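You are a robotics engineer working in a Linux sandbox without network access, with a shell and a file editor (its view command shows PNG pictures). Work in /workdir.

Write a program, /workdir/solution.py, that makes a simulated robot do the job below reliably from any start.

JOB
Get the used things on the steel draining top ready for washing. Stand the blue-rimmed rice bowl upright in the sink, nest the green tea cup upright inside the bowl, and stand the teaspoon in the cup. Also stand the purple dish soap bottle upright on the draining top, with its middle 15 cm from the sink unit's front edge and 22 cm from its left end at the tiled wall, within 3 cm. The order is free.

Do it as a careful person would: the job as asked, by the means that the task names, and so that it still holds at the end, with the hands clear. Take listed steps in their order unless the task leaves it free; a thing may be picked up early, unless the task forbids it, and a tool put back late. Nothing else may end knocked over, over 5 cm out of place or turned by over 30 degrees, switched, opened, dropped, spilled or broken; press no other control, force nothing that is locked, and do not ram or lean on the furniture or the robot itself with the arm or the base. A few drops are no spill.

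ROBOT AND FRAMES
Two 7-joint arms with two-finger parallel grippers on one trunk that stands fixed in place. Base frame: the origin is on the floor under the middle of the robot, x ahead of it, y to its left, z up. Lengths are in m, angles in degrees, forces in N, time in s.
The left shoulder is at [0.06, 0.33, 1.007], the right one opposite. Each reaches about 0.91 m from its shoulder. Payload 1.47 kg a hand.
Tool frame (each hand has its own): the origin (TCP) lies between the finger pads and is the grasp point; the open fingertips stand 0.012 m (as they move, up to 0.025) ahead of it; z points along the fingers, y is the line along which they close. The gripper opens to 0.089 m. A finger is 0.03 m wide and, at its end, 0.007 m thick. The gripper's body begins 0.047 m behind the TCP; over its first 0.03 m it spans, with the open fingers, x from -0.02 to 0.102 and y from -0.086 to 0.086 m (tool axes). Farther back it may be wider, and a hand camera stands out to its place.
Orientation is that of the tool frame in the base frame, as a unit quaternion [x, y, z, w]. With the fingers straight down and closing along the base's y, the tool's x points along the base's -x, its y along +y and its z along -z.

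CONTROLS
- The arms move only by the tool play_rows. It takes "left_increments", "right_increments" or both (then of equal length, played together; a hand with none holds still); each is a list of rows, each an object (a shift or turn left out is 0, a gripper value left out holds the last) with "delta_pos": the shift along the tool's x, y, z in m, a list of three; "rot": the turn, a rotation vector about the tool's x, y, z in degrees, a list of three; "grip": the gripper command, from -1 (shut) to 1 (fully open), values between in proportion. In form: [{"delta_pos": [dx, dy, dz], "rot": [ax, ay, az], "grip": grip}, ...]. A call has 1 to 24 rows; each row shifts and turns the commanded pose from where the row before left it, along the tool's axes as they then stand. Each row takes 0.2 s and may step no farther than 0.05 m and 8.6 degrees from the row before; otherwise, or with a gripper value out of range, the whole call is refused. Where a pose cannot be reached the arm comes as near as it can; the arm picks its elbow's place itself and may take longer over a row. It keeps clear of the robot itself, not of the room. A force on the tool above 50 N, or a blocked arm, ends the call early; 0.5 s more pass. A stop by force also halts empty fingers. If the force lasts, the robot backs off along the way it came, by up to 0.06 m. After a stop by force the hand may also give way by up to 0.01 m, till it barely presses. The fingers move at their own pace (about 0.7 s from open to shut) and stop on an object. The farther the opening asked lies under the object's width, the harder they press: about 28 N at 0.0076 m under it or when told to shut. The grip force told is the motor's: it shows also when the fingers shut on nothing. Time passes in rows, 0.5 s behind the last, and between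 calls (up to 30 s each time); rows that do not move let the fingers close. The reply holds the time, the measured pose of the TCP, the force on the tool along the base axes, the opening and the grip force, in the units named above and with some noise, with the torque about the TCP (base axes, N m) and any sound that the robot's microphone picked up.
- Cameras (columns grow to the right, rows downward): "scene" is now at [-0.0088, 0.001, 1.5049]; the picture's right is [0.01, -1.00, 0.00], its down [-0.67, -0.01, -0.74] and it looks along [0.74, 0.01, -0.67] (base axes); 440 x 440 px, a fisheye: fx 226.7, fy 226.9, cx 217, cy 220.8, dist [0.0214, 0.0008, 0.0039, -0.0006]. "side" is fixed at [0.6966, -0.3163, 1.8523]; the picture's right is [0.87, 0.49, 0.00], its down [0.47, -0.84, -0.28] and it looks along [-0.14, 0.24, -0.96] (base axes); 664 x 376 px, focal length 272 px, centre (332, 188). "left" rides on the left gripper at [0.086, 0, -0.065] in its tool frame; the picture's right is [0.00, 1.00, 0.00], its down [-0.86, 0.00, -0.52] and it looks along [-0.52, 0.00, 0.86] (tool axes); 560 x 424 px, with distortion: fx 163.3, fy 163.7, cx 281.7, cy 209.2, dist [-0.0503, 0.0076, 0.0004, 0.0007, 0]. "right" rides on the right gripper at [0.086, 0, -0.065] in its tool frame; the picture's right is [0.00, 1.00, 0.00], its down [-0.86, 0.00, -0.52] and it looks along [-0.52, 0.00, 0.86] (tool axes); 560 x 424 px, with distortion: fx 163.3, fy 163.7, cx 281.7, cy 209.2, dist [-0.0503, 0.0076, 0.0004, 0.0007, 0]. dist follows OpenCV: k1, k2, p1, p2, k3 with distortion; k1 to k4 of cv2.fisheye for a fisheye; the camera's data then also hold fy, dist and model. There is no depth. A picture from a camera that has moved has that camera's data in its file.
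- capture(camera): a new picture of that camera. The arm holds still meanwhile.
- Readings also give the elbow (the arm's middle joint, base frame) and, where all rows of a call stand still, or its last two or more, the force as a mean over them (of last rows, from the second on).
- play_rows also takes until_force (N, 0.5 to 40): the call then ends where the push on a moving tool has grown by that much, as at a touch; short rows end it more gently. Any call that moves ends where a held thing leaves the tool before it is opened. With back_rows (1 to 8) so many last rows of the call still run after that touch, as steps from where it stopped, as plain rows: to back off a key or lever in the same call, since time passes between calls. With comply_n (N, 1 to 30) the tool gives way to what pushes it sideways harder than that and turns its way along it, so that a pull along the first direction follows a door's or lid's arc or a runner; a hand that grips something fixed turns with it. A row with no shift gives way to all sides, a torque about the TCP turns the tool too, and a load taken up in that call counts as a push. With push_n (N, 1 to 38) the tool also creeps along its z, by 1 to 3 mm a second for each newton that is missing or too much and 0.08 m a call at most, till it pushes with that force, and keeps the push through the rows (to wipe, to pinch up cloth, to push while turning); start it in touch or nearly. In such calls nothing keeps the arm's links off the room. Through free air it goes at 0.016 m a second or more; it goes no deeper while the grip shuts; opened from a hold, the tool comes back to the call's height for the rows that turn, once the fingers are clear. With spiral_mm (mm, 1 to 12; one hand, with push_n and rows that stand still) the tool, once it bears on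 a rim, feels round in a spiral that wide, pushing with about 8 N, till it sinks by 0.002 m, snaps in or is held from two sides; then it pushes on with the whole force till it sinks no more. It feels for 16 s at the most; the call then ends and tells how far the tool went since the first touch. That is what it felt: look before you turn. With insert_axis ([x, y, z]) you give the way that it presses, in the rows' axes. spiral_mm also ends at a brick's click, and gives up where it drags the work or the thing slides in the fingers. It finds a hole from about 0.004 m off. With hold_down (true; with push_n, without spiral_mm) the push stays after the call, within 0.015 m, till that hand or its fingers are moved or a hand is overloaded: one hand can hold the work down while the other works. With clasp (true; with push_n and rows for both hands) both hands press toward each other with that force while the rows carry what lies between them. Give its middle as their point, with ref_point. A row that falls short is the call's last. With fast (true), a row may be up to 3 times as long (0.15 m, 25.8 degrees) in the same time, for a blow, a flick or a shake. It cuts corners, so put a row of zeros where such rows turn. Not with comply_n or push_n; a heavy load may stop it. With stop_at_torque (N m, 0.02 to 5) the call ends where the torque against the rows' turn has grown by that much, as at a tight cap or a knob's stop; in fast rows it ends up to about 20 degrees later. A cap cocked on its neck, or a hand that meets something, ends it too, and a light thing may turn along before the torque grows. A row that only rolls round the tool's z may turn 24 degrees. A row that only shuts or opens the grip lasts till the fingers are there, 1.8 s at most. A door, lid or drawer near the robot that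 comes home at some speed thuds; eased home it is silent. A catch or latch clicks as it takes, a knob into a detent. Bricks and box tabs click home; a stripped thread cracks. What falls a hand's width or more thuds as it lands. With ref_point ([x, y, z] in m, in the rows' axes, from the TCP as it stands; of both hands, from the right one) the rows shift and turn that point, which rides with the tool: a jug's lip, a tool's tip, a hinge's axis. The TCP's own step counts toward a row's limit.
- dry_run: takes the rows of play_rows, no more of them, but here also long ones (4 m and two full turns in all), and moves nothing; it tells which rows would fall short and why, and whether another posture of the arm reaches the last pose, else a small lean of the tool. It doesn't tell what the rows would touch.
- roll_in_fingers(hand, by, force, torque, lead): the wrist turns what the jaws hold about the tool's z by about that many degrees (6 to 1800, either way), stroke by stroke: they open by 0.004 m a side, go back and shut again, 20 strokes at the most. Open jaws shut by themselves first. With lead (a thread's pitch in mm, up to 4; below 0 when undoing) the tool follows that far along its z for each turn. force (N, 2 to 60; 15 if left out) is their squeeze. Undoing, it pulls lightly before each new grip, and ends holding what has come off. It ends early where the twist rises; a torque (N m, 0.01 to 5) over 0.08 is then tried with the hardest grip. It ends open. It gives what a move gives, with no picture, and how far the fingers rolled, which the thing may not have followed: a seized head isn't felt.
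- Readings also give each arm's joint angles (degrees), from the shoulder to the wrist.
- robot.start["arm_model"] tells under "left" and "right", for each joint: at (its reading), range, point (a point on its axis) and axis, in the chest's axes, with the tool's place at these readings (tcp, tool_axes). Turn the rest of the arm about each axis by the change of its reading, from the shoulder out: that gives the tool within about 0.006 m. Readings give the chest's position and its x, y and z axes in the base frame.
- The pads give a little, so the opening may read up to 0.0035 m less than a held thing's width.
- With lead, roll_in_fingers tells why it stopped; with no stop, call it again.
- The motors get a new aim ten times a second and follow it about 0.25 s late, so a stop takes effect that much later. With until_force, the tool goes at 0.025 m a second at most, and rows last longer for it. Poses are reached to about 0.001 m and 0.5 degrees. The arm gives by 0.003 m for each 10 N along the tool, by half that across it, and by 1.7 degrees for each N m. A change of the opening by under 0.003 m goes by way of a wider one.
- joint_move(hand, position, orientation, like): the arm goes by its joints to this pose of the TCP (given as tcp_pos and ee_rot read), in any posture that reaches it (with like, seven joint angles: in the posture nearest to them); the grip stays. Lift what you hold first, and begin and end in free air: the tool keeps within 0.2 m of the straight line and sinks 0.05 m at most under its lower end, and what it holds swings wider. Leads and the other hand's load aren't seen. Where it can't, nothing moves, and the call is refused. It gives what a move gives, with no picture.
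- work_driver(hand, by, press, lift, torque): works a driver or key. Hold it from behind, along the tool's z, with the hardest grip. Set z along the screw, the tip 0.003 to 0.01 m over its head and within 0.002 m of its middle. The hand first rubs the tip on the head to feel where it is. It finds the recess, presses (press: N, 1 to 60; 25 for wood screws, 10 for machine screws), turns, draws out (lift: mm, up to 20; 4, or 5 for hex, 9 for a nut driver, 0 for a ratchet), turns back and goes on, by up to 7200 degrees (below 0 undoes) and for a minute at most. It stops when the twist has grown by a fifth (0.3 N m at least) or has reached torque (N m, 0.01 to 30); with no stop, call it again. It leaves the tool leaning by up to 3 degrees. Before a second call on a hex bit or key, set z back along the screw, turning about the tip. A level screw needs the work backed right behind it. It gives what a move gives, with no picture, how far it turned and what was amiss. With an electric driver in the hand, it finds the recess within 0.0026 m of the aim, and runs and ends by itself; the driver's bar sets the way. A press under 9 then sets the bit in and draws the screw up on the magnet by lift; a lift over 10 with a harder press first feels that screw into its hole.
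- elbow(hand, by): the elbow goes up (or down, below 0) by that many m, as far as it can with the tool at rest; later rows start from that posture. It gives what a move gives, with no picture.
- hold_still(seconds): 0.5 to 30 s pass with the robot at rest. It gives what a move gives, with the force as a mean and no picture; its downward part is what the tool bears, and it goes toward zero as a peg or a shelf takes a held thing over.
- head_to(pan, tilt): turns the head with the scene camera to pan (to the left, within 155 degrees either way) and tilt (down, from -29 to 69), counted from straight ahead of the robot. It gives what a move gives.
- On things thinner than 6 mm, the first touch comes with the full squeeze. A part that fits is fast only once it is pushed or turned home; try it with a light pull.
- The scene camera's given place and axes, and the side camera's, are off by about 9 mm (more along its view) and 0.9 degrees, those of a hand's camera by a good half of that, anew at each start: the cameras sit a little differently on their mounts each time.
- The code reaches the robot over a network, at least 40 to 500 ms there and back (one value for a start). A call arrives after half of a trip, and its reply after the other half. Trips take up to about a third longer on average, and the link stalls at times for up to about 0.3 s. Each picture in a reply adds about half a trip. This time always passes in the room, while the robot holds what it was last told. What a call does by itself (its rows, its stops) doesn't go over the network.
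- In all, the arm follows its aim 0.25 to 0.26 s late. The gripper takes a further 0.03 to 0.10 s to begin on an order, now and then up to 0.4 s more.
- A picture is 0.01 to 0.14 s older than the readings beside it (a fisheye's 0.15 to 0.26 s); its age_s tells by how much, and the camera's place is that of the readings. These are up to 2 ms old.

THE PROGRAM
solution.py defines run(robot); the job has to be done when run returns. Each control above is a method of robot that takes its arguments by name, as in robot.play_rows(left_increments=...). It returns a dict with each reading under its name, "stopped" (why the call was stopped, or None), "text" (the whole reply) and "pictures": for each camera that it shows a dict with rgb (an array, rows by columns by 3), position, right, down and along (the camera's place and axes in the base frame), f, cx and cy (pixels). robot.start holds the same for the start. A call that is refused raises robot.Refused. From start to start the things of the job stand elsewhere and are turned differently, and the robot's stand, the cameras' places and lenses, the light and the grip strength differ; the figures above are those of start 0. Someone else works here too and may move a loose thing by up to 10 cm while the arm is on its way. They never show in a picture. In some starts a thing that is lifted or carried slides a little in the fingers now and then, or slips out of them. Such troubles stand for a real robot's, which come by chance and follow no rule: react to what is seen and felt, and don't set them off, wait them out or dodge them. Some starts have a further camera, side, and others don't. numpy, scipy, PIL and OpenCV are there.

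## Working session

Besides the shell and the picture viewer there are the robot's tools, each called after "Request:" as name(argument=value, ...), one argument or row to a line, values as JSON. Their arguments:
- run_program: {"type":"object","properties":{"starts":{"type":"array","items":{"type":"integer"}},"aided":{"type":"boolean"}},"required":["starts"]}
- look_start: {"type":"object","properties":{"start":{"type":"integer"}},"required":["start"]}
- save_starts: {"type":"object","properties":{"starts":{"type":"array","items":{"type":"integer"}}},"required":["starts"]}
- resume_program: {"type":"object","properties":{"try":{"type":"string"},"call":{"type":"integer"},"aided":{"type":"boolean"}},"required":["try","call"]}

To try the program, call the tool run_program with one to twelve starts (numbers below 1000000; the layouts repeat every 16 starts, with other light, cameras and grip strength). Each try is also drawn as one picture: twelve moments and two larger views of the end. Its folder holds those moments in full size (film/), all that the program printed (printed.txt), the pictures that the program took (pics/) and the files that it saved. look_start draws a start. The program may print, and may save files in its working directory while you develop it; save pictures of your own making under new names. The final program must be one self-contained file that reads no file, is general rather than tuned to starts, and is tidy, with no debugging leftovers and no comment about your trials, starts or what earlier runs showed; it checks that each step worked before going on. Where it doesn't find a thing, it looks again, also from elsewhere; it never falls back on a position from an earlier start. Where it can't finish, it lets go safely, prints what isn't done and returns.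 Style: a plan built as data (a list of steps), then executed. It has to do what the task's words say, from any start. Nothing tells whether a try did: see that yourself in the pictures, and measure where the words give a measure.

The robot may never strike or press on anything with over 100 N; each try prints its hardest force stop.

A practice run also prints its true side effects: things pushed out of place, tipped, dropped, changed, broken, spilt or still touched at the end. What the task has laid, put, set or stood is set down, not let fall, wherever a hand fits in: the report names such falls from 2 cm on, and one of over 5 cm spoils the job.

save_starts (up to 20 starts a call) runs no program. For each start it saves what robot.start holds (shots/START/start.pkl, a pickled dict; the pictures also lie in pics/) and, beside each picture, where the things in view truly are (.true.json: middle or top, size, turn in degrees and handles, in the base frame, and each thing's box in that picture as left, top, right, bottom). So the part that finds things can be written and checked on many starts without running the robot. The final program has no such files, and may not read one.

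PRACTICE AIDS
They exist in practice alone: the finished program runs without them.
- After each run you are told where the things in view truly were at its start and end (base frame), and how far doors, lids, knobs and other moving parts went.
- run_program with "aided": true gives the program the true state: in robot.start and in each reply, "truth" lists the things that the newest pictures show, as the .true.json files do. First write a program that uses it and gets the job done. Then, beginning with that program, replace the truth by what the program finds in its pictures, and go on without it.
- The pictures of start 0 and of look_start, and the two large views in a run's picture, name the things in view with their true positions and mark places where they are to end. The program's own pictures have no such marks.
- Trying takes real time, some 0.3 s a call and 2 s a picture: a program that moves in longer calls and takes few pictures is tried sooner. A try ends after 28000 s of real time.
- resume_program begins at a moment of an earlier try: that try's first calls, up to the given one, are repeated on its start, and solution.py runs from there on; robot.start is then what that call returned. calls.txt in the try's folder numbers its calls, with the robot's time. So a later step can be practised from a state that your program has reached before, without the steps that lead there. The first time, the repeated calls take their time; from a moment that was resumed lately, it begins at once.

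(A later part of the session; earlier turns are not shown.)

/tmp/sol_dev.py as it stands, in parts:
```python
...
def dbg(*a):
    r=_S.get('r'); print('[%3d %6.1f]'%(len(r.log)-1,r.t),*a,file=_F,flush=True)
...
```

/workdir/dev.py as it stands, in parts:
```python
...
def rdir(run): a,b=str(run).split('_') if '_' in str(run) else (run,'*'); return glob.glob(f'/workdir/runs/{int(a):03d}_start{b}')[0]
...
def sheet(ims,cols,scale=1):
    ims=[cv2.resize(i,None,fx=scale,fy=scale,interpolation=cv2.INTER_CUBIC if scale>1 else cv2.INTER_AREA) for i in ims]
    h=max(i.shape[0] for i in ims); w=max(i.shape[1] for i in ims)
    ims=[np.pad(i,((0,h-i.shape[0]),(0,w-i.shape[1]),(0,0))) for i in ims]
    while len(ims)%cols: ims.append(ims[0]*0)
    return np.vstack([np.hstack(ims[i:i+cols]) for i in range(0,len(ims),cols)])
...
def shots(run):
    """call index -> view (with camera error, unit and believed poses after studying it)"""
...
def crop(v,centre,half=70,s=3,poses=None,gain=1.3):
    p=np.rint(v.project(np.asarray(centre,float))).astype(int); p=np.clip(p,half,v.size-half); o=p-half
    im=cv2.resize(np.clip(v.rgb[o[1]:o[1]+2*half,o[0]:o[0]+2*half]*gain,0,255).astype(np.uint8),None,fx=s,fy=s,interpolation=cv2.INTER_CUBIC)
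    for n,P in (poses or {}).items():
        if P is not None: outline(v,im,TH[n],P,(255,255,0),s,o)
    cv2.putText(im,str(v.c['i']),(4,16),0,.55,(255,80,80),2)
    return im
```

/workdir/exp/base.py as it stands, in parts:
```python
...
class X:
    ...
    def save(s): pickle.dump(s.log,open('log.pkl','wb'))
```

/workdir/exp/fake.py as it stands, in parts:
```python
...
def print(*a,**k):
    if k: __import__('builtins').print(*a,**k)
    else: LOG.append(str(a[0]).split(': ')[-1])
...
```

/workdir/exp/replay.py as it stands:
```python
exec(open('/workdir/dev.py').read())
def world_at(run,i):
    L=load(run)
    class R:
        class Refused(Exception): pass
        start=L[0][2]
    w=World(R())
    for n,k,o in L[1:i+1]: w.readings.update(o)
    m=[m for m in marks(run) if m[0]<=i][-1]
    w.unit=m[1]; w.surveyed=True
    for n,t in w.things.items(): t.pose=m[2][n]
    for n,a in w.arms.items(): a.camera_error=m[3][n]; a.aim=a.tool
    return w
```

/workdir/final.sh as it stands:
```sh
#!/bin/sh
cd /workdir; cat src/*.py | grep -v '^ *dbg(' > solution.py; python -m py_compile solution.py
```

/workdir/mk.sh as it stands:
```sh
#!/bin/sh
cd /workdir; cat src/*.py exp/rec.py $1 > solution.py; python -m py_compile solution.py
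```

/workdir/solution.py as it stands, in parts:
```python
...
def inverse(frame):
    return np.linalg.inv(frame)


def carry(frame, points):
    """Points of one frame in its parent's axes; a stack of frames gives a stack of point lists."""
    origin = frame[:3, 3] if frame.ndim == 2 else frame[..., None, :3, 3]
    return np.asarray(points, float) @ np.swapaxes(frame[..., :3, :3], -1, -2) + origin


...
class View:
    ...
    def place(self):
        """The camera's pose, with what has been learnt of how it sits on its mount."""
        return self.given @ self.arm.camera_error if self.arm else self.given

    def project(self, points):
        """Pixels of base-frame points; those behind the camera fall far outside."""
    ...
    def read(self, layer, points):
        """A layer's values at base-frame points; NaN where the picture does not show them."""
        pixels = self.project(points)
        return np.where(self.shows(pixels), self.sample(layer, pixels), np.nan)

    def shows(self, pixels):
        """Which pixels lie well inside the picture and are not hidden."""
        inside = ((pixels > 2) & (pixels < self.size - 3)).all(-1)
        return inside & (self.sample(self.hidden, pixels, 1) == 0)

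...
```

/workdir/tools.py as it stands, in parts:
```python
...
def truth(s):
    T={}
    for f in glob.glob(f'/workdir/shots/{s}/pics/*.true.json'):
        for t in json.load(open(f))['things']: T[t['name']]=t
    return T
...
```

Request:
run_program(
  starts=[1,5,6,8,17,21,22,24],
  aided=true,
)

```text
start 1: the program ran to its end; ended at 552 s after 273 calls; force stops 0; side effects: used bowl was dropped, not set down; bench spoon was dropped, not set down; dish soap was dropped, not set down; bench cup was dropped, not set down; used rice bowl was let fall 18 cm into its place; picture: runs/024_start1/film.png
truly, at the start (base frame, m): used rice bowl middle [0.413, 0.303, 0.831], turned 9.0 degrees; sink bowl top [0.59, -0.146, 0.64], turned -90.0 degrees; tea cup middle [0.676, 0.271, 0.839], turned -70.0 degrees; teaspoon middle [0.577, 0.265, 0.802], turned 99.0 degrees; dish soap bottle middle [0.749, -0.453, 0.894], turned -152.0 degrees; draining top top [0.55, 0.32, 0.8], turned -90.0 degrees; heater ignition button middle [0.738, 0.05, 1.093], slid to -0.0 (shut 0.0, open 0.005); heater outlet lever middle [0.652, -0.124, 0.94], turned to 0.0 degrees (shut 0.0, open 70.0); microfibre cloth middle [0.723, 0.334, 1.404], its own corners [[0.651, 0.297, 1.324], [0.791, 0.356, 1.332], [0.79, 0.372, 1.337], [0.644, 0.318, 1.341]], 9% lying open; microfibre cloth middle [0.722, 0.334, 1.408], its own corners [[0.666, 0.276, 1.33], [0.79, 0.352, 1.329], [0.78, 0.376, 1.332], [0.644, 0.338, 1.34]], 15% lying open; heater temperature dial middle [0.753, 0.05, 1.093], turned to 100.0 degrees (shut 0.0, open 200.0); heater battery drawer middle [0.829, 0.225, 1.076], slid to 0.0 (shut 0.0, open 0.085); heater outlet hose middle [0.711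, -0.022, 0.988], turned to 0.0 degrees (shut 0.0, open 40.0); heater gas cock middle [0.8, 0.42, 1.007], turned to 90.0 degrees (shut 0.0, open 90.0); heater capacity slider middle [0.782, 0.083, 1.018], slid to 0.032 (shut 0.0, open 0.032)
truly, at the end (base frame, m): used rice bowl middle [0.485, -0.086, 0.671], turned -78.0 degrees; sink bowl top [0.59, -0.146, 0.64], turned -90.0 degrees; tea cup middle [0.485, -0.084, 0.687], turned 140.0 degrees; teaspoon middle [0.484, -0.096, 0.709], turned 72.0 degrees; dish soap bottle middle [0.492, 0.274, 0.894], turned -40.0 degrees; draining top top [0.55, 0.32, 0.8], turned -90.0 degrees; net sponge middle [0.514, -0.472, 1.163], turned -85.0 degrees
truly, parts that move: heater ignition button slides from 0 (shut) to 5 (open) mm: -0 at the start, -0 to -0 on the way, -0 at the end; heater outlet lever turns from 0 (shut) to 70 (open) degrees: 0 at the start, 0 to 0 on the way, 0 at the end; heater temperature dial turns from 0 (shut) to 200 (open) degrees: 100 at the start, 100 to 100 on the way, 100 at the end; heater battery drawer slides from 0 (shut) to 85 (open) mm: 0 at the start, 0 to 0 on the way, 0 at the end; heater outlet hose turns from 0 (shut) to 40 (open) degrees: 0 at the start, 0 to 0 on the way, 0 at the end; heater gas cock turns from 0 (shut) to 90 (open) degrees: 90 at the start, 90 to 90 on the way, 90 at the end; heater capacity slider slides from 0 (shut) to 32 (open) mm: 32 at the start, 32 to 32 on the way, 32 at the end; cold tap spout turns from 0 (shut) to 100 (open) degrees: 0 at the start, 0 to 0 on the way, 0 at the end
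stand the bowl in the sink: the left arm did not arrive: test drop
nest the cup in the bowl: the left arm did not arrive: test drop
stand the spoon in the cup: the left arm did not arrive: test drop
stand the soap on the draining top: the right arm did not arrive: test drop
stand the soap on the draining top: the bottle is not where it was
stand the soap on the draining top: the bottle is not where it was
Done: stand the bowl in the sink
Done: nest the cup in the bowl
Done: stand the spoon in the cup
Done: stand the soap on the draining top

start 5: the program ran to its end; ended at 888 s after 408 calls; force stops 0; side effects: used bowl was dropped, not set down; dish soap was dropped, not set down; bench cup was dropped, not set down; used rice bowl was let fall 17 cm into its place; picture: runs/024_start5/film.png
truly, at the start (base frame, m): used rice bowl middle [0.413, 0.213, 0.831], turned 153.0 degrees; sink bowl top [0.54, -0.146, 0.64], turned -90.0 degrees; tea cup middle [0.557, 0.181, 0.839], turned -175.0 degrees; teaspoon middle [0.578, 0.281, 0.802], turned -3.0 degrees; dish soap bottle middle [0.691, -0.459, 0.894], turned 0.0 degrees; draining top top [0.5, 0.32, 0.8], turned -90.0 degrees; heater outlet lever middle [0.602, -0.124, 0.94], turned to 0.0 degrees (shut 0.0, open 70.0); heater outlet hose middle [0.661, -0.022, 0.988], turned to 0.0 degrees (shut 0.0, open 40.0); heater ignition button middle [0.688, 0.05, 1.093], slid to -0.0 (shut 0.0, open 0.005); heater temperature dial middle [0.703, 0.05, 1.093], turned to 100.0 degrees (shut 0.0, open 200.0); heater battery drawer middle [0.779, 0.225, 1.076], slid to 0.0 (shut 0.0, open 0.085); net sponge middle [0.464, -0.472, 1.163], turned -85.0 degrees; heater capacity slider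 middle [0.732, 0.083, 1.018], slid to 0.032 (shut 0.0, open 0.032); cold tap spout middle [0.721, -0.235, 0.922], turned to 0.0 degrees (shut 0.0, open 100.0); heater gas cock middle [0.75, 0.42, 1.007], turned to 90.0 degrees (shut 0.0, open 90.0); heater water valve middle [0.795, -0.131, 1.049], turned to 180.0 degrees (shut 0.0, open 180.0)
truly, at the end (base frame, m): used rice bowl middle [0.455, -0.077, 0.671], turned 142.0 degrees; sink bowl top [0.54, -0.146, 0.64], turned -90.0 degrees; tea cup middle [0.454, -0.077, 0.687], turned -51.0 degrees; teaspoon middle [0.448, -0.063, 0.706], turned -63.0 degrees; dish soap bottle middle [0.445, 0.271, 0.894], turned 80.0 degrees; draining top top [0.5, 0.32, 0.8], turned -90.0 degrees; net sponge middle [0.464, -0.472, 1.163], turned -85.0 degrees
truly, parts that move: heater outlet lever turns from 0 (shut) to 70 (open) degrees: 0 at the start, 0 to 0 on the way, 0 at the end; heater outlet hose turns from 0 (shut) to 40 (open) degrees: 0 at the start, 0 to 0 on the way, 0 at the end; heater ignition button slides from 0 (shut) to 5 (open) mm: -0 at the start, -0 to -0 on the way, -0 at the end; heater temperature dial turns from 0 (shut) to 200 (open) degrees: 100 at the start, 100 to 100 on the way, 100 at the end; heater battery drawer slides from 0 (shut) to 85 (open) mm: 0 at the start, 0 to 0 on the way, 0 at the end; heater capacity slider slides from 0 (shut) to 32 (open) mm: 32 at the start, 32 to 32 on the way, 32 at the end; cold tap spout turns from 0 (shut) to 100 (open) degrees: 0 at the start, 0 to 0 on the way, 0 at the end; heater gas cock turns from 0 (shut) to 90 (open) degrees: 90 at the start, 90 to 90 on the way, 90 at the end
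stand the bowl in the sink: the left arm did not arrive: test drop
nest the cup in the bowl: the left arm did not arrive: test drop
nest the cup in the bowl: the cup is not to be seen where it was
nest the cup in the bowl: no clear way to take the cup
nest the cup in the bowl: the cup met something above its place
nest the cup in the bowl: the cup met something above its place
nest the cup in the bowl: the cup met something above its place
nest the cup in the bowl: the cup met something above its place
nest the cup in the bowl: the cup met something above its place
nest the cup in the bowl: the cup met something above its place
set_aside: no clear way to carry the cup
stand the soap on the draining top: the place for the bottle is not free
stand the soap on the draining top: the place for the bottle is not free
stand the soap on the draining top: the place for the bottle is not free
stand the soap on the draining top: the place for the bottle is not free
stand the soap on the draining top: the place for the bottle is not free
stand the soap on the draining top: the place for the bottle is not free
stand the soap on the draining top: the place for the bottle is not free
stand the soap on the draining top: the place for the bottle is not free
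stand the soap on the draining top: the place for the bottle is not free
stand the soap on the draining top: the place for the bottle is not free
stand the spoon in the cup: the left arm did not arrive: test drop
stand the soap on the draining top: the right arm did not arrive: test drop
Done: stand the bowl in the sink
Done: nest the cup in the bowl
Done: stand the spoon in the cup
Done: stand the soap on the draining top

start 6: the program ran to its end; ended at 769 s after 354 calls; force stops 0; side effects: used bowl was dropped, not set down; bench spoon was dropped, not set down; used rice bowl was let fall 18 cm into its place; picture: runs/024_start6/film.png
truly, at the start (base frame, m): used rice bowl middle [0.418, 0.184, 0.831], turned -87.0 degrees; sink bowl top [0.59, -0.146, 0.64], turned -90.0 degrees; tea cup middle [0.578, 0.197, 0.839], turned 66.0 degrees; teaspoon middle [0.438, 0.298, 0.802], turned 19.0 degrees; dish soap bottle middle [0.784, -0.461, 0.894], turned -55.0 degrees; draining top top [0.55, 0.32, 0.8], turned -90.0 degrees; heater outlet lever middle [0.652, -0.124, 0.94], turned to 0.0 degrees (shut 0.0, open 70.0); heater ignition button middle [0.738, 0.05, 1.093], slid to -0.0 (shut 0.0, open 0.005); heater outlet hose middle [0.711, -0.022, 0.988], turned to 0.0 degrees (shut 0.0, open 40.0); heater temperature dial middle [0.753, 0.05, 1.093], turned to 100.0 degrees (shut 0.0, open 200.0); net sponge middle [0.514, -0.472, 1.163], turned -85.0 degrees
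truly, at the end (base frame, m): used rice bowl middle [0.525, -0.11, 0.671], turned -139.0 degrees; sink bowl top [0.59, -0.146, 0.64], turned -90.0 degrees; tea cup middle [0.526, -0.11, 0.687], turned 71.0 degrees; teaspoon middle [0.575, 0.079, 0.643], turned -176.0 degrees; dish soap bottle middle [0.486, 0.272, 0.894], turned 15.0 degrees; draining top top [0.55, 0.32, 0.8], turned -90.0 degrees; net sponge middle [0.514, -0.472, 1.163], turned -85.0 degrees
truly, parts that move: heater outlet lever turns from 0 (shut) to 70 (open) degrees: 0 at the start, 0 to 0 on the way, 0 at the end; heater ignition button slides from 0 (shut) to 5 (open) mm: -0 at the start, -0 to -0 on the way, -0 at the end; heater outlet hose turns from 0 (shut) to 40 (open) degrees: 0 at the start, 0 to 0 on the way, 0 at the end; heater temperature dial turns from 0 (shut) to 200 (open) degrees: 100 at the start, 100 to 100 on the way, 100 at the end; cold tap spout turns from 0 (shut) to 100 (open) degrees: 0 at the start, 0 to 0 on the way, 0 at the end; heater water valve turns from 0 (shut) to 180 (open) degrees: 180 at the start, 180 to 180 on the way, 180 at the end; cold tap handle turns from 0 (shut) to 150 (open) degrees: 0 at the start, 0 to 0 on the way, 0 at the end; heater capacity slider slides from 0 (shut) to 32 (open) mm: 32 at the start, 32 to 32 on the way, 32 at the end
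stand the bowl in the sink: the left arm did not arrive: test drop
stand the bowl in the sink: the bowl is nowhere to be seen
nest the cup in the bowl: the left arm did not arrive: test drop
nest the cup in the bowl: the fingers did not get hold of the cup
nest the cup in the bowl: the fingers did not get hold of the cup
stand the spoon in the cup: the left arm did not arrive: test drop
stand the spoon in the cup: the spoon is nowhere to be seen
stand the soap on the draining top: the right arm did not arrive: test drop
stand the soap on the draining top: the bottle met something above its place
stand the soap on the draining top: the bottle met something above its place
stand the soap on the draining top: the bottle met something above its place
stand the soap on the draining top: the bottle met something above its place
stand the soap on the draining top: the bottle met something above its place
stand the soap on the draining top: the bottle met something above its place
stand the soap on the draining top: the bottle has slipped out of the fingers
Done: stand the bowl in the sink
Done: nest the cup in the bowl
Done: stand the spoon in the cup
Done: stand the soap on the draining top

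start 8: the program ran to its end; ended at 1533 s after 648 calls; force stops 0; side effects: bench cup tipped; bench cup was dropped, not set down; dish soap was dropped, not set down; picture: runs/024_start8/film.png
truly, at the start (base frame, m): used rice bowl middle [0.435, 0.21, 0.831], turned -119.0 degrees; sink bowl top [0.59, -0.146, 0.64], turned -90.0 degrees; tea cup middle [0.642, 0.27, 0.839], turned 104.0 degrees; teaspoon middle [0.441, 0.387, 0.802], turned 132.0 degrees; dish soap bottle middle [0.795, -0.438, 0.894], turned -128.0 degrees; draining top top [0.55, 0.32, 0.8], turned -90.0 degrees; heater outlet lever middle [0.652, -0.124, 0.94], turned to 0.0 degrees (shut 0.0, open 70.0); heater outlet hose middle [0.711, -0.022, 0.988], turned to 0.0 degrees (shut 0.0, open 40.0); heater ignition button middle [0.738, 0.05, 1.093], slid to -0.0 (shut 0.0, open 0.005); heater temperature dial middle [0.753, 0.05, 1.093], turned to 100.0 degrees (shut 0.0, open 200.0); net sponge middle [0.514, -0.472, 1.163], turned -85.0 degrees
truly, at the end (base frame, m): used rice bowl middle [0.515, -0.112, 0.671], turned -177.0 degrees; sink bowl top [0.59, -0.146, 0.64], turned -90.0 degrees; tea cup middle [0.675, -0.139, 0.654], turned 101.0 degrees; teaspoon middle [0.441, 0.387, 0.802], turned 132.0 degrees; dish soap bottle middle [0.499, 0.271, 0.894], turned 160.0 degrees; draining top top [0.55, 0.32, 0.8], turned -90.0 degrees; net sponge middle [0.514, -0.472, 1.163], turned -85.0 degrees
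truly, parts that move: heater outlet lever turns from 0 (shut) to 70 (open) degrees: 0 at the start, 0 to 0 on the way, 0 at the end; heater outlet hose turns from 0 (shut) to 40 (open) degrees: 0 at the start, 0 to 0 on the way, 0 at the end; heater ignition button slides from 0 (shut) to 5 (open) mm: -0 at the start, -0 to -0 on the way, -0 at the end; heater temperature dial turns from 0 (shut) to 200 (open) degrees: 100 at the start, 100 to 100 on the way, 100 at the end; cold tap spout turns from 0 (shut) to 100 (open) degrees: 0 at the start, 0 to 0 on the way, 0 at the end; heater capacity slider slides from 0 (shut) to 32 (open) mm: 32 at the start, 32 to 32 on the way, 32 at the end; heater water valve turns from 0 (shut) to 180 (open) degrees: 180 at the start, 180 to 180 on the way, 180 at the end; cold tap handle turns from 0 (shut) to 150 (open) degrees: 0 at the start, 0 to 0 on the way, 0 at the end
nest the cup in the bowl: the left arm did not arrive: test drop
nest the cup in the bowl: the cup is not to be seen where it was
nest the cup in the bowl: the cup is not where it was
nest the cup in the bowl: the cup is not where it was
nest the cup in the bowl: the fingers did not get hold of the cup
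nest the cup in the bowl: the fingers did not get hold of the cup
nest the cup in the bowl: the cup is not where it was
nest the cup in the bowl: the fingers did not get hold of the cup
nest the cup in the bowl: the cup is not where it was
nest the cup in the bowl: the fingers did not get hold of the cup
stand the soap on the draining top: the right arm did not arrive: test drop
stand the soap on the draining top: the bottle is not where it was
stand the soap on the draining top: the fingers did not get hold of the bottle
stand the soap on the draining top: the bottle is not to be seen where it was
stand the soap on the draining top: the bottle is nowhere to be seen
stand the soap on the draining top: the bottle is not where it was
stand the soap on the draining top: the bottle is not where it was
stand the soap on the draining top: the fingers did not get hold of the bottle
stand the soap on the draining top: the bottle is not where it was
stand the soap on the draining top: the bottle is not to be seen where it was
stand the soap on the draining top: the bottle is nowhere to be seen
nest the cup in the bowl: the cup is not where it was
nest the cup in the bowl: the fingers did not get hold of the cup
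nest the cup in the bowl: the fingers did not get hold of the cup
nest the cup in the bowl: the cup is not where it was
nest the cup in the bowl: the fingers did not get hold of the cup
nest the cup in the bowl: the cup is not where it was
nest the cup in the bowl: the cup is not where it was
nest the cup in the bowl: the fingers did not get hold of the cup
stand the soap on the draining top: the bottle is not where it was
stand the soap on the draining top: the bottle is not where it was
stand the soap on the draining top: the bottle is not where it was
stand the soap on the draining top: the bottle is not to be seen where it was
stand the soap on the draining top: the bottle is nowhere to be seen
Done: stand the bowl in the sink
Not done: nest the cup in the bowl
Not done: stand the spoon in the cup
Done: stand the soap on the draining top

start 17: the program ran to its end; ended at 810 s after 382 calls; force stops 0; side effects: bench cup tipped; dish soap was dropped, not set down; bench cup was dropped, not set down; picture: runs/024_start17/film.png
truly, at the start (base frame, m): used rice bowl middle [0.413, 0.303, 0.831], turned 9.0 degrees; sink bowl top [0.59, -0.146, 0.64], turned -90.0 degrees; tea cup middle [0.676, 0.271, 0.839], turned -70.0 degrees; teaspoon middle [0.577, 0.265, 0.802], turned 99.0 degrees; dish soap bottle middle [0.749, -0.453, 0.894], turned -152.0 degrees; draining top top [0.55, 0.32, 0.8], turned -90.0 degrees; heater gas cock middle [0.8, 0.42, 1.007], turned to 90.0 degrees (shut 0.0, open 90.0); heater battery drawer middle [0.829, 0.225, 1.076], slid to 0.0 (shut 0.0, open 0.085); microfibre cloth middle [0.723, 0.334, 1.404], its own corners [[0.651, 0.297, 1.324], [0.791, 0.356, 1.332], [0.79, 0.372, 1.337], [0.644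, 0.318, 1.341]], 9% lying open; microfibre cloth middle [0.722, 0.334, 1.408], its own corners [[0.666, 0.276, 1.33], [0.79, 0.352, 1.329], [0.78, 0.376, 1.332], [0.644, 0.338, 1.34]], 15% lying open; heater ignition button middle [0.738, 0.05, 1.093], slid to -0.0 (shut 0.0, open 0.005); spare gas cock middle [0.8, 0.332, 0.897], turned to 0.0 degrees (shut 0.0, open 90.0); heater temperature dial middle [0.753, 0.05, 1.093], turned to 100.0 degrees (shut 0.0, open 200.0); heater outlet lever middle [0.652, -0.124, 0.94], turned to 0.0 degrees (shut 0.0, open 70.0); drain lid middle [0.733, 0.418, 0.813], turned -65.0 degrees; heater capacity slider middle [0.782, 0.083, 1.018], slid to 0.032 (shut 0.0, open 0.032)
truly, at the end (base frame, m): used rice bowl middle [0.517, -0.104, 0.671], turned -38.0 degrees; sink bowl top [0.59, -0.146, 0.64], turned -90.0 degrees; tea cup middle [0.613, -0.144, 0.644], turned 26.0 degrees; teaspoon middle [0.577, 0.265, 0.802], turned 99.0 degrees; dish soap bottle middle [0.5, 0.272, 0.894], turned 180.0 degrees; draining top top [0.55, 0.32, 0.8], turned -90.0 degrees; net sponge middle [0.514, -0.472, 1.163], turned -85.0 degrees
truly, parts that move: heater gas cock turns from 0 (shut) to 90 (open) degrees: 90 at the start, 90 to 90 on the way, 90 at the end; heater battery drawer slides from 0 (shut) to 85 (open) mm: 0 at the start, 0 to 0 on the way, 0 at the end; heater ignition button slides from 0 (shut) to 5 (open) mm: -0 at the start, -0 to -0 on the way, -0 at the end; spare gas cock turns from 0 (shut) to 90 (open) degrees: 0 at the start, 0 to 0 on the way, 0 at the end; heater temperature dial turns from 0 (shut) to 200 (open) degrees: 100 at the start, 100 to 100 on the way, 100 at the end; heater outlet lever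 turns from 0 (shut) to 70 (open) degrees: 0 at the start, 0 to 0 on the way, 0 at the end; heater capacity slider slides from 0 (shut) to 32 (open) mm: 32 at the start, 32 to 32 on the way, 32 at the end; cold tap spout turns from 0 (shut) to 100 (open) degrees: 0 at the start, 0 to 0 on the way, 0 at the end
stand the bowl in the sink: the left arm did not arrive: test drop
nest the cup in the bowl: the left arm did not arrive: test drop
nest the cup in the bowl: the cup is nowhere to be seen
nest the cup in the bowl: the cup is not to be seen where it was
nest the cup in the bowl: the cup is not to be seen where it was
nest the cup in the bowl: the cup is not to be seen where it was
nest the cup in the bowl: the cup is not to be seen where it was
nest the cup in the bowl: the cup is not where it was
nest the cup in the bowl: the cup is not to be seen where it was
nest the cup in the bowl: the cup is not where it was
nest the cup in the bowl: the cup is not to be seen where it was
stand the soap on the draining top: the right arm did not arrive: test drop
nest the cup in the bowl: the cup is not to be seen where it was
nest the cup in the bowl: no clear way to take the cup
nest the cup in the bowl: the cup is not to be seen where it was
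nest the cup in the bowl: the cup is not to be seen where it was
nest the cup in the bowl: the cup is not to be seen where it was
nest the cup in the bowl: the cup is not where it was
nest the cup in the bowl: the cup is not to be seen where it was
nest the cup in the bowl: the cup is not to be seen where it was
nest the cup in the bowl: the cup is not to be seen where it was
nest the cup in the bowl: no clear way to take the cup
Done: stand the bowl in the sink
Not done: nest the cup in the bowl
Not done: stand the spoon in the cup
Done: stand the soap on the draining top

start 21: the program ran to its end; ended at 1070 s after 387 calls; force stops 0; side effects: bench cup tipped; used bowl was dropped, not set down; bench cup was dropped, not set down; dish soap was dropped, not set down; picture: runs/024_start21/film.png
truly, at the start (base frame, m): used rice bowl middle [0.413, 0.213, 0.831], turned 153.0 degrees; sink bowl top [0.54, -0.146, 0.64], turned -90.0 degrees; tea cup middle [0.557, 0.181, 0.839], turned -175.0 degrees; teaspoon middle [0.578, 0.281, 0.802], turned -3.0 degrees; dish soap bottle middle [0.691, -0.459, 0.894], turned 0.0 degrees; draining top top [0.5, 0.32, 0.8], turned -90.0 degrees; heater ignition button middle [0.688, 0.05, 1.093], slid to -0.0 (shut 0.0, open 0.005); heater temperature dial middle [0.703, 0.05, 1.093], turned to 100.0 degrees (shut 0.0, open 200.0); heater capacity slider middle [0.732, 0.083, 1.018], slid to 0.032 (shut 0.0, open 0.032); heater outlet lever middle [0.602, -0.124, 0.94], turned to 0.0 degrees (shut 0.0, open 70.0); heater outlet hose middle [0.661, -0.022, 0.988], turned to 0.0 degrees (shut 0.0, open 40.0); heater battery drawer middle [0.779, 0.225, 1.076], slid to 0.0 (shut 0.0, open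 0.085); heater gas cock middle [0.75, 0.42, 1.007], turned to 90.0 degrees (shut 0.0, open 90.0); spare gas cock middle [0.75, 0.332, 0.897], turned to 0.0 degrees (shut 0.0, open 90.0); microfibre cloth middle [0.673, 0.334, 1.404], its own corners [[0.601, 0.297, 1.324], [0.741, 0.356, 1.332], [0.74, 0.372, 1.337], [0.594, 0.318, 1.341]], 9% lying open; microfibre cloth middle [0.672, 0.334, 1.408], its own corners [[0.616, 0.276, 1.33], [0.74, 0.352, 1.329], [0.73, 0.376, 1.332], [0.594, 0.338, 1.34]], 15% lying open
truly, at the end (base frame, m): used rice bowl middle [0.438, 0.081, 0.678], turned 86.0 degrees; sink bowl top [0.54, -0.146, 0.64], turned -90.0 degrees; tea cup middle [0.557, -0.155, 0.647], turned -84.0 degrees; teaspoon middle [0.578, 0.281, 0.802], turned -3.0 degrees; dish soap bottle middle [0.445, 0.267, 0.894], turned 160.0 degrees; draining top top [0.5, 0.32, 0.8], turned -90.0 degrees; net sponge middle [0.464, -0.472, 1.163], turned -85.0 degrees
truly, parts that move: heater ignition button slides from 0 (shut) to 5 (open) mm: -0 at the start, -0 to -0 on the way, -0 at the end; heater temperature dial turns from 0 (shut) to 200 (open) degrees: 100 at the start, 100 to 100 on the way, 100 at the end; heater capacity slider slides from 0 (shut) to 32 (open) mm: 32 at the start, 32 to 32 on the way, 32 at the end; heater outlet lever turns from 0 (shut) to 70 (open) degrees: 0 at the start, 0 to 0 on the way, 0 at the end; heater outlet hose turns from 0 (shut) to 40 (open) degrees: 0 at the start, 0 to 0 on the way, 0 at the end; heater battery drawer slides from 0 (shut) to 85 (open) mm: 0 at the start, 0 to 0 on the way, 0 at the end; heater gas cock turns from 0 (shut) to 90 (open) degrees: 90 at the start, 90 to 90 on the way, 90 at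 the end; spare gas cock turns from 0 (shut) to 90 (open) degrees: 0 at the start, 0 to 0 on the way, 0 at the end
stand the bowl in the sink: the fingers did not get hold of the bowl
stand the bowl in the sink: the left arm did not arrive: test drop
nest the cup in the bowl: the left arm did not arrive: stopped in row 2 (left hand): the held thing left the tool; the commanded pose is now the measured one
nest the cup in the bowl: the cup is nowhere to be seen
nest the cup in the bowl: the cup is not to be seen where it was
nest the cup in the bowl: the cup is not to be seen where it was
nest the cup in the bowl: the fingers did not get hold of the cup
nest the cup in the bowl: the cup is not to be seen where it was
nest the cup in the bowl: the cup is not to be seen where it was
nest the cup in the bowl: the cup is not to be seen where it was
nest the cup in the bowl: the cup is not to be seen where it was
nest the cup in the bowl: the fingers did not get hold of the cup
stand the soap on the draining top: the right arm did not arrive: test drop
nest the cup in the bowl: the cup is not to be seen where it was
nest the cup in the bowl: the cup is not to be seen where it was
nest the cup in the bowl: the cup is not to be seen where it was
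nest the cup in the bowl: the cup is not to be seen where it was
nest the cup in the bowl: the cup is not to be seen where it was
nest the cup in the bowl: the cup is not to be seen where it was
nest the cup in the bowl: the cup is not to be seen where it was
nest the cup in the bowl: the cup is not to be seen where it was
nest the cup in the bowl: the cup is not to be seen where it was
nest the cup in the bowl: the cup is not to be seen where it was
Done: stand the bowl in the sink
Not done: nest the cup in the bowl
Not done: stand the spoon in the cup
Done: stand the soap on the draining top

start 22: the program ran to its end; ended at 574 s after 259 calls; force stops 0; side effects: used bowl was dropped, not set down; bench cup was dropped, not set down; used rice bowl was let fall 18 cm into its place; picture: runs/024_start22/film.png
truly, at the start (base frame, m): used rice bowl middle [0.418, 0.184, 0.831], turned -87.0 degrees; sink bowl top [0.59, -0.146, 0.64], turned -90.0 degrees; tea cup middle [0.578, 0.197, 0.839], turned 66.0 degrees; teaspoon middle [0.438, 0.298, 0.802], turned 19.0 degrees; dish soap bottle middle [0.784, -0.461, 0.894], turned -55.0 degrees; draining top top [0.55, 0.32, 0.8], turned -90.0 degrees; heater outlet lever middle [0.652, -0.124, 0.94], turned to 0.0 degrees (shut 0.0, open 70.0); heater outlet hose middle [0.711, -0.022, 0.988], turned to 0.0 degrees (shut 0.0, open 40.0); net sponge middle [0.514, -0.472, 1.163], turned -85.0 degrees; heater ignition button middle [0.738, 0.05, 1.093], slid to -0.0 (shut 0.0, open 0.005); heater temperature dial middle [0.753, 0.05, 1.093], turned to 100.0 degrees (shut 0.0, open 200.0)
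truly, at the end (base frame, m): used rice bowl middle [0.462, -0.002, 0.671], turned -69.0 degrees; sink bowl top [0.59, -0.146, 0.64], turned -90.0 degrees; tea cup middle [0.463, 0.001, 0.693], turned 54.0 degrees; teaspoon middle [0.436, -0.022, 0.713], turned 42.0 degrees; dish soap bottle middle [0.497, 0.27, 0.894], turned 120.0 degrees; draining top top [0.55, 0.32, 0.8], turned -90.0 degrees; net sponge middle [0.514, -0.472, 1.163], turned -85.0 degrees
truly, parts that move: heater outlet lever turns from 0 (shut) to 70 (open) degrees: 0 at the start, 0 to 0 on the way, 0 at the end; heater outlet hose turns from 0 (shut) to 40 (open) degrees: 0 at the start, 0 to 0 on the way, 0 at the end; heater ignition button slides from 0 (shut) to 5 (open) mm: -0 at the start, -0 to -0 on the way, -0 at the end; heater temperature dial turns from 0 (shut) to 200 (open) degrees: 100 at the start, 100 to 100 on the way, 100 at the end; cold tap spout turns from 0 (shut) to 100 (open) degrees: 0 at the start, 0 to 0 on the way, 0 at the end; heater water valve turns from 0 (shut) to 180 (open) degrees: 180 at the start, 180 to 180 on the way, 180 at the end; cold tap handle turns from 0 (shut) to 150 (open) degrees: 0 at the start, 0 to 0 on the way, 0 at the end; heater battery drawer slides from 0 (shut) to 85 (open) mm: 0 at the start, 0 to 0 on the way, 0 at the end
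stand the bowl in the sink: the left arm did not arrive: test drop
nest the cup in the bowl: the left arm did not arrive: stopped in row 2 (left hand): the held thing left the tool; the commanded pose is now the measured one
nest the cup in the bowl: the left arm did not arrive: test drop
stand the spoon in the cup: the left arm did not arrive: stopped in row 2 (left hand): the held thing left the tool; the commanded pose is now the measured one
stand the spoon in the cup: the left arm did not arrive: test drop
stand the soap on the draining top: the right arm did not arrive: test drop
Done: stand the bowl in the sink
Done: nest the cup in the bowl
Done: stand the spoon in the cup
Done: stand the soap on the draining top

start 24: the program ran to its end; ended at 1407 s after 566 calls; force stops 0; side effects: used bowl was dropped, not set down; bench cup was dropped, not set down; used rice bowl was let fall 16 cm into its place; picture: runs/024_start24/film.png
truly, at the start (base frame, m): used rice bowl middle [0.435, 0.21, 0.831], turned -119.0 degrees; sink bowl top [0.59, -0.146, 0.64], turned -90.0 degrees; tea cup middle [0.642, 0.27, 0.839], turned 104.0 degrees; teaspoon middle [0.441, 0.387, 0.802], turned 132.0 degrees; dish soap bottle middle [0.795, -0.438, 0.894], turned -128.0 degrees; draining top top [0.55, 0.32, 0.8], turned -90.0 degrees; heater outlet lever middle [0.652, -0.124, 0.94], turned to 0.0 degrees (shut 0.0, open 70.0); heater outlet hose middle [0.711, -0.022, 0.988], turned to 0.0 degrees (shut 0.0, open 40.0); heater ignition button middle [0.738, 0.05, 1.093], slid to -0.0 (shut 0.0, open 0.005); heater temperature dial middle [0.753, 0.05, 1.093], turned to 100.0 degrees (shut 0.0, open 200.0); heater capacity slider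 middle [0.782, 0.083, 1.018], slid to 0.032 (shut 0.0, open 0.032); net sponge middle [0.514, -0.472, 1.163], turned -85.0 degrees
truly, at the end (base frame, m): used rice bowl middle [0.52, -0.124, 0.671], turned -149.0 degrees; sink bowl top [0.59, -0.146, 0.64], turned -90.0 degrees; tea cup middle [0.519, -0.125, 0.687], turned 85.0 degrees; teaspoon middle [0.479, 0.173, 0.803], turned 99.0 degrees; dish soap bottle middle [0.499, 0.275, 0.894], turned 80.0 degrees; draining top top [0.55, 0.32, 0.8], turned -90.0 degrees; net sponge middle [0.514, -0.472, 1.163], turned -85.0 degrees
truly, parts that move: heater outlet lever turns from 0 (shut) to 70 (open) degrees: 0 at the start, 0 to 0 on the way, 0 at the end; heater outlet hose turns from 0 (shut) to 40 (open) degrees: 0 at the start, 0 to 0 on the way, 0 at the end; heater ignition button slides from 0 (shut) to 5 (open) mm: -0 at the start, -0 to -0 on the way, -0 at the end; heater temperature dial turns from 0 (shut) to 200 (open) degrees: 100 at the start, 100 to 100 on the way, 100 at the end; heater capacity slider slides from 0 (shut) to 32 (open) mm: 32 at the start, 32 to 32 on the way, 32 at the end; cold tap spout turns from 0 (shut) to 100 (open) degrees: 0 at the start, 0 to 0 on the way, 0 at the end; heater water valve turns from 0 (shut) to 180 (open) degrees: 180 at the start, 180 to 180 on the way, 180 at the end; cold tap handle turns from 0 (shut) to 150 (open) degrees: 0 at the start, 0 to 0 on the way, 0 at the end
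stand the bowl in the sink: the left arm did not arrive: test drop
nest the cup in the bowl: the left arm did not arrive: test drop
stand the spoon in the cup: the left arm did not arrive: test drop
stand the spoon in the cup: the fingers did not get hold of the spoon
stand the spoon in the cup: the spoon is not to be seen where it was
stand the spoon in the cup: the spoon is not to be seen where it was
stand the spoon in the cup: the fingers did not get hold of the spoon
stand the spoon in the cup: the spoon is not to be seen where it was
stand the spoon in the cup: the spoon is not to be seen where it was
stand the spoon in the cup: the spoon is not to be seen where it was
stand the spoon in the cup: the fingers did not get hold of the spoon
stand the spoon in the cup: the spoon is not to be seen where it was
stand the soap on the draining top: the bottle has slid in the fingers
stand the soap on the draining top: the right arm did not arrive: test drop
stand the soap on the draining top: the bottle has slid in the fingers
stand the soap on the draining top: the left arm has no room to go on
stand the soap on the draining top: the left arm has no room to go on
stand the soap on the draining top: the left arm has no room to go on
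stand the soap on the draining top: the left arm has no room to go on
stand the spoon in the cup: the fingers did not get hold of the spoon
stand the spoon in the cup: the fingers did not get hold of the spoon
stand the spoon in the cup: the fingers did not get hold of the spoon
stand the spoon in the cup: the fingers did not get hold of the spoon
stand the spoon in the cup: the fingers did not get hold of the spoon
stand the spoon in the cup: the fingers did not get hold of the spoon
stand the spoon in the cup: the fingers did not get hold of the spoon
stand the spoon in the cup: the fingers did not get hold of the spoon
stand the spoon in the cup: the fingers did not get hold of the spoon
stand the spoon in the cup: the fingers did not get hold of the spoon
Done: stand the bowl in the sink
Done: nest the cup in the bowl
Not done: stand the spoon in the cup
Done: stand the soap on the draining top
```

```bash
cd /workdir && ./final.sh; cp final_v13.py solution.py; ./mk.sh; cat dev.py | cut -c1-220 | sed -n 1,200p | grep -nE '^def ' ; cat > /tmp/c1.py <<'E'
exec(open('/workdir/exp/replay.py').read())
ims=[]
for run in ('24_8','24_17','24_21'):
    S=shots(run); n=0; last=None
    for i,v in S.items():
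        t=v.truth.get('tea cup')
        if not t or not v.arm or t['centre'][2]>0.66: continue
        c=np.array(t['centre']); d=np.linalg.norm(v.place[:3,3]-c)
        if d>0.3 or not v.shows(v.project(c[None]))[0]: continue
        key=(t['centre'],t['yaw'],t['tilt'])
        if key!=last: print(run,i,np.round(carry(inverse(v.unit),c),3),t['yaw'],t['tilt'])
        last=key
        if n<6: ims.append(crop(v,c,62,2,{'cup':v.poses['cup']})); n+=1
save('t',sheet(ims,6))
E
python /tmp/c1.py
```

```text
6:def rdir(run): a,b=str(run).split('_') if '_' in str(run) else (run,'*'); return glob.glob(f'/workdir/runs/{int(a):03d}_start{b}')[0]
7:def load(run): return pickle.load(open(rdir(run)+'/log.pkl','rb'))
8:def captures(L):
14:def sheet(ims,cols,scale=1):
24:def views_of(run,cal=None):
34:def draw3(v,im,P,col,s=1,closed=False,off=(0,0)):
41:def draw_box(v,im,lo,hi,U,col,s=1):
46:def draw_cyl(v,im,a,b,r,U,col,s=1):
50:def triangulate(V,obs):
56:def marks(run): return pickle.load(open(rdir(run)+'/marks.pkl','rb'))
57:def shots(run):
68:def outline(v,im,th,P,col,s=1,off=(0,0)):
73:def crop(v,centre,half=70,s=3,poses=None,gain=1.3):
24_8 75 [ 0.33  -0.139  0.655] 105.0 118
24_8 164 [ 0.33  -0.138  0.654] 101.0 122
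24_17 103 [ 0.267 -0.143  0.644] 26.0 97
24_21 81 [ 0.264 -0.151  0.647] -84.0 141
```

View /workdir/pics/t.png

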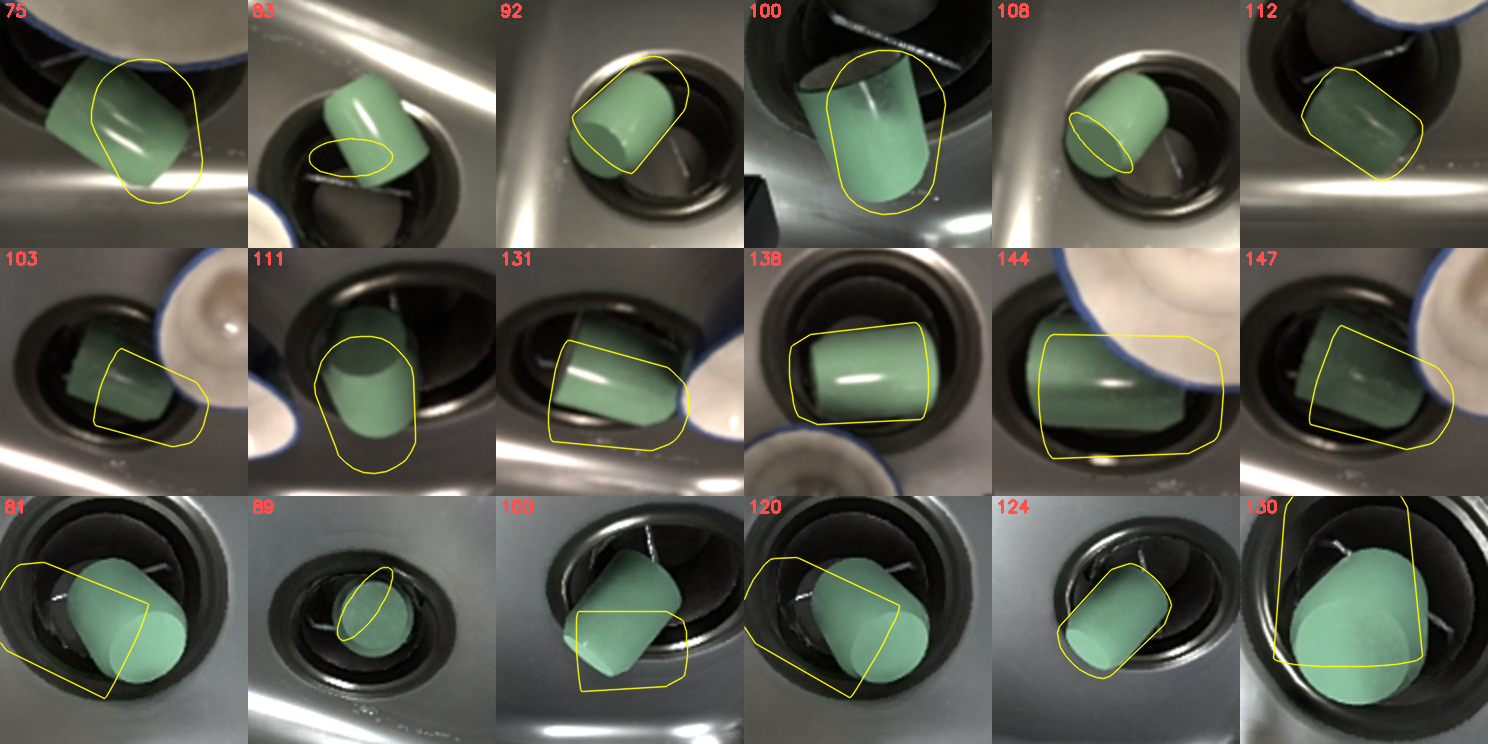

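```bash
cd /workdir && grep -E 'DROPPED' runs/024_*/dbg.txt | sed 's/runs.024_start//; s/\/dbg.txt:\[[^]]*\]//; s/DROPPED//' | tr '\n' ';' | cut -c1-1500; echo; python - <<'E'
exec(open('/workdir/exp/replay.py').read())
import re
N={'bowl':'used rice bowl','cup':'tea cup','spoon':'teaspoon','bottle':'dish soap bottle'}
for s in (1,5,6,8,17,21,22,24):
    run='24_%d'%s; S=shots(run); out=[]
    for l in open(rdir(run)+'/dbg.txt'):
        m=re.match(r'\[ *(\d+) .*DROPPED (\w+)',l)
        if m:
            for i,v in S.items():
                t=v.truth.get(N[m[2]])
                if i>int(m[1]) and t: out.append('%s %s t%d'%(m[2],np.round(carry(inverse(v.unit),t['centre']),3).tolist(),t['tilt'])); break
    print(s,'; '.join(out))
E
grep -n -B9 -m2 'met something' runs/024_start5/dbg.txt | cut -c1-170 | tail -14;  grep -n -B12 -m1 'met something' runs/024_start6/dbg.txt | cut -c1-170
```

```text
1  bowl [0.145, -0.125, 0.893];1  cup [0.246, 0.106, 0.9];1  spoon [0.14, -0.079, 0.929];1  bottle [0.138, 0.201, 0.972];17  bowl [0.099, 0.136, 0.89];17  cup [0.24, 0.056, 0.898];17  bottle [0.263, -0.3, 0.97];21  bowl [0.137, -0.033, 0.89];21  bottle [0.157, 0.01, 0.973];22  bowl [0.114, -0.059, 0.89];22  cup [0.115, 0.002, 0.902];22  spoon [0.095, 0.128, 0.902];22  bottle [0.162, -0.096, 0.971];24  bowl [0.148, -0.148, 0.795];24  cup [0.173, -0.104, 0.901];24  spoon [0.14, 0.143, 0.902];24  bottle [0.152, 0.143, 0.965];5  bowl [0.15, -0.138, 0.894];5  cup [0.231, 0.106, 0.902];5  spoon [0.156, -0.075, 0.824];5  bottle [0.155, 0.023, 0.974];6  bowl [0.148, -0.147, 0.89];6  cup [0.218, 0.1, 0.903];6  spoon [0.132, 0.087, 0.892];6  bottle [0.137, 0.263, 0.969];8  cup [0.215, 0.03, 0.903];8  bottle [0.153, 0.072, 0.963];

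1 bowl [0.148, -0.072, 0.671] t0; cup [0.358, 0.022, 0.67] t88; spoon [0.146, -0.087, 0.711] t122; bottle [0.287, -0.074, 0.66] t90
5 bowl [0.155, -0.077, 0.671] t0; cup [0.306, -0.131, 0.647] t52; spoon [0.16, -0.09, 0.711] t122; bottle [0.265, 0.072, 0.669] t90
6 bowl [0.175, -0.138, 0.678] t46; cup [0.232, 0.168, 0.839] t0; spoon [0.233, 0.079, 0.643] t180; bottle [0.148, 0.263, 0.901] t6
8 cup [0.33, -0.139, 0.655] t118; bottle [0.1, 0.024, 0.728] t36
17 bowl [0.082, 0.242, 0.831] t0; cup [0.267, -0.143, 0.644] t97; bottle [0.172, -0.315, 0.66] t90
21 bowl [0.165, 0.067, 0.671] t0; bottle [0.271, -0.007, 0.66] t90
22 bowl [0.115, 0.002, 0.671] t0; cup [0.117, 0.002, 0.693] t19; spoon [0.073, 0.153, 0.801] t4; bottle [0.158, -0.291, 0.66] t90
24 bowl [0.172, -0.105, 0.671] t0; cup [0.165, -0.117, 0.687] t0; spoon [0.133, 0.166, 0.803] t180; bottle [0.134, -0.036, 0.669] t90
123-[137  407.6] hold cup 0.33 open 0.064 in grip [0.3, 0.1, 0.3] [-0.1, 0.0, 0.1]
124-[139  413.8] feel True left [-0.1, 0.3, -5.5] [-0.2, -0.8, 0.0]
125-[139  413.8]    touch True 0.0205
126:[139  413.8] set_down TROUBLE Trouble the cup met something above its place
127-[142  415.9] study None False 0.2s
128-[142  415.9]       cup [0.447, -0.0768, 0.6797] h-179 t0 dinf err [7.0, -24.0, 7.7] true yaw -175.0 tilt 39
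129-[142  415.9] hold cup 0.00 open 0.064 in grip [0.3, 0.1, 0.3] [-0.1, 0.0, 0.1]
130-[146  420.3] study None False 0.3s
131-[146  420.3]       bowl [0.4458, -0.0679, 0.64] h2 t0 d3.3 err [-3.2, 9.1, -1.5] true yaw 131.0 tilt 4
132-[146  420.3]       cup [0.448, -0.0765, 0.6994] h-179 t0 dinf err [7.0, -23.4, 7.4] true yaw -175.0 tilt 38
133-[146  420.3] hold cup 0.32 open 0.064 in grip [0.3, 0.1, 0.3] [-0.1, 0.0, 0.1]
134-[148  424.5] feel True left [-0.8, -0.4, -8.1] [-0.5, -0.4, -0.3]
135-[148  424.5]    touch True 0.0231
136:[148  424.5] set_down TROUBLE Trouble the cup met something above its place
188-[260  601.6]       bottle [0.7838, -0.4612, 0.8086] h126 t0 dinf err [0.2, -0.4, -1.9] true yaw -53.0 tilt 0
189-[260  601.6] hold bottle 0.60 open 0.0396 in grip [-0.3, 0.3, 2.0] [-0.2, 0.1, 0.5]
190-[266  620.8] DROPPED bottle [0.137, 0.263, 0.969]
191-[266  620.8] set_down TROUBLE Trouble the right arm did not arrive: test drop
192-[269  624.0] study None False 0.2s
193-[269  624.0]       bottle [0.492, 0.2678, 0.8395] h-159 t0 dinf err [3.6, 5.1, 33.0] true yaw 16.0 tilt 6
194-[269  624.0] hold bottle 0.32 open 0.036 in grip [-0.3, 0.3, 2.0] [-0.2, 0.1, 0.5]
195-[274  630.3] study None False 0.3s
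196-[274  630.3]       bottle [0.4918, 0.2722, 0.8568] h-159 t1 dinf err [3.6, 4.0, 33.3] true yaw 16.0 tilt 6
197-[274  630.3] hold bottle 0.29 open 0.0357 in grip [-0.3, 0.3, 2.0] [-0.2, 0.1, 0.5]
198-[275  634.0] feel True left [-0.6, -0.1, -20.4] [-0.4, 0.3, -1.9]
199-[275  634.0]    touch True 0.0354
200:[275  634.0] set_down TROUBLE Trouble the bottle met something above its place
```

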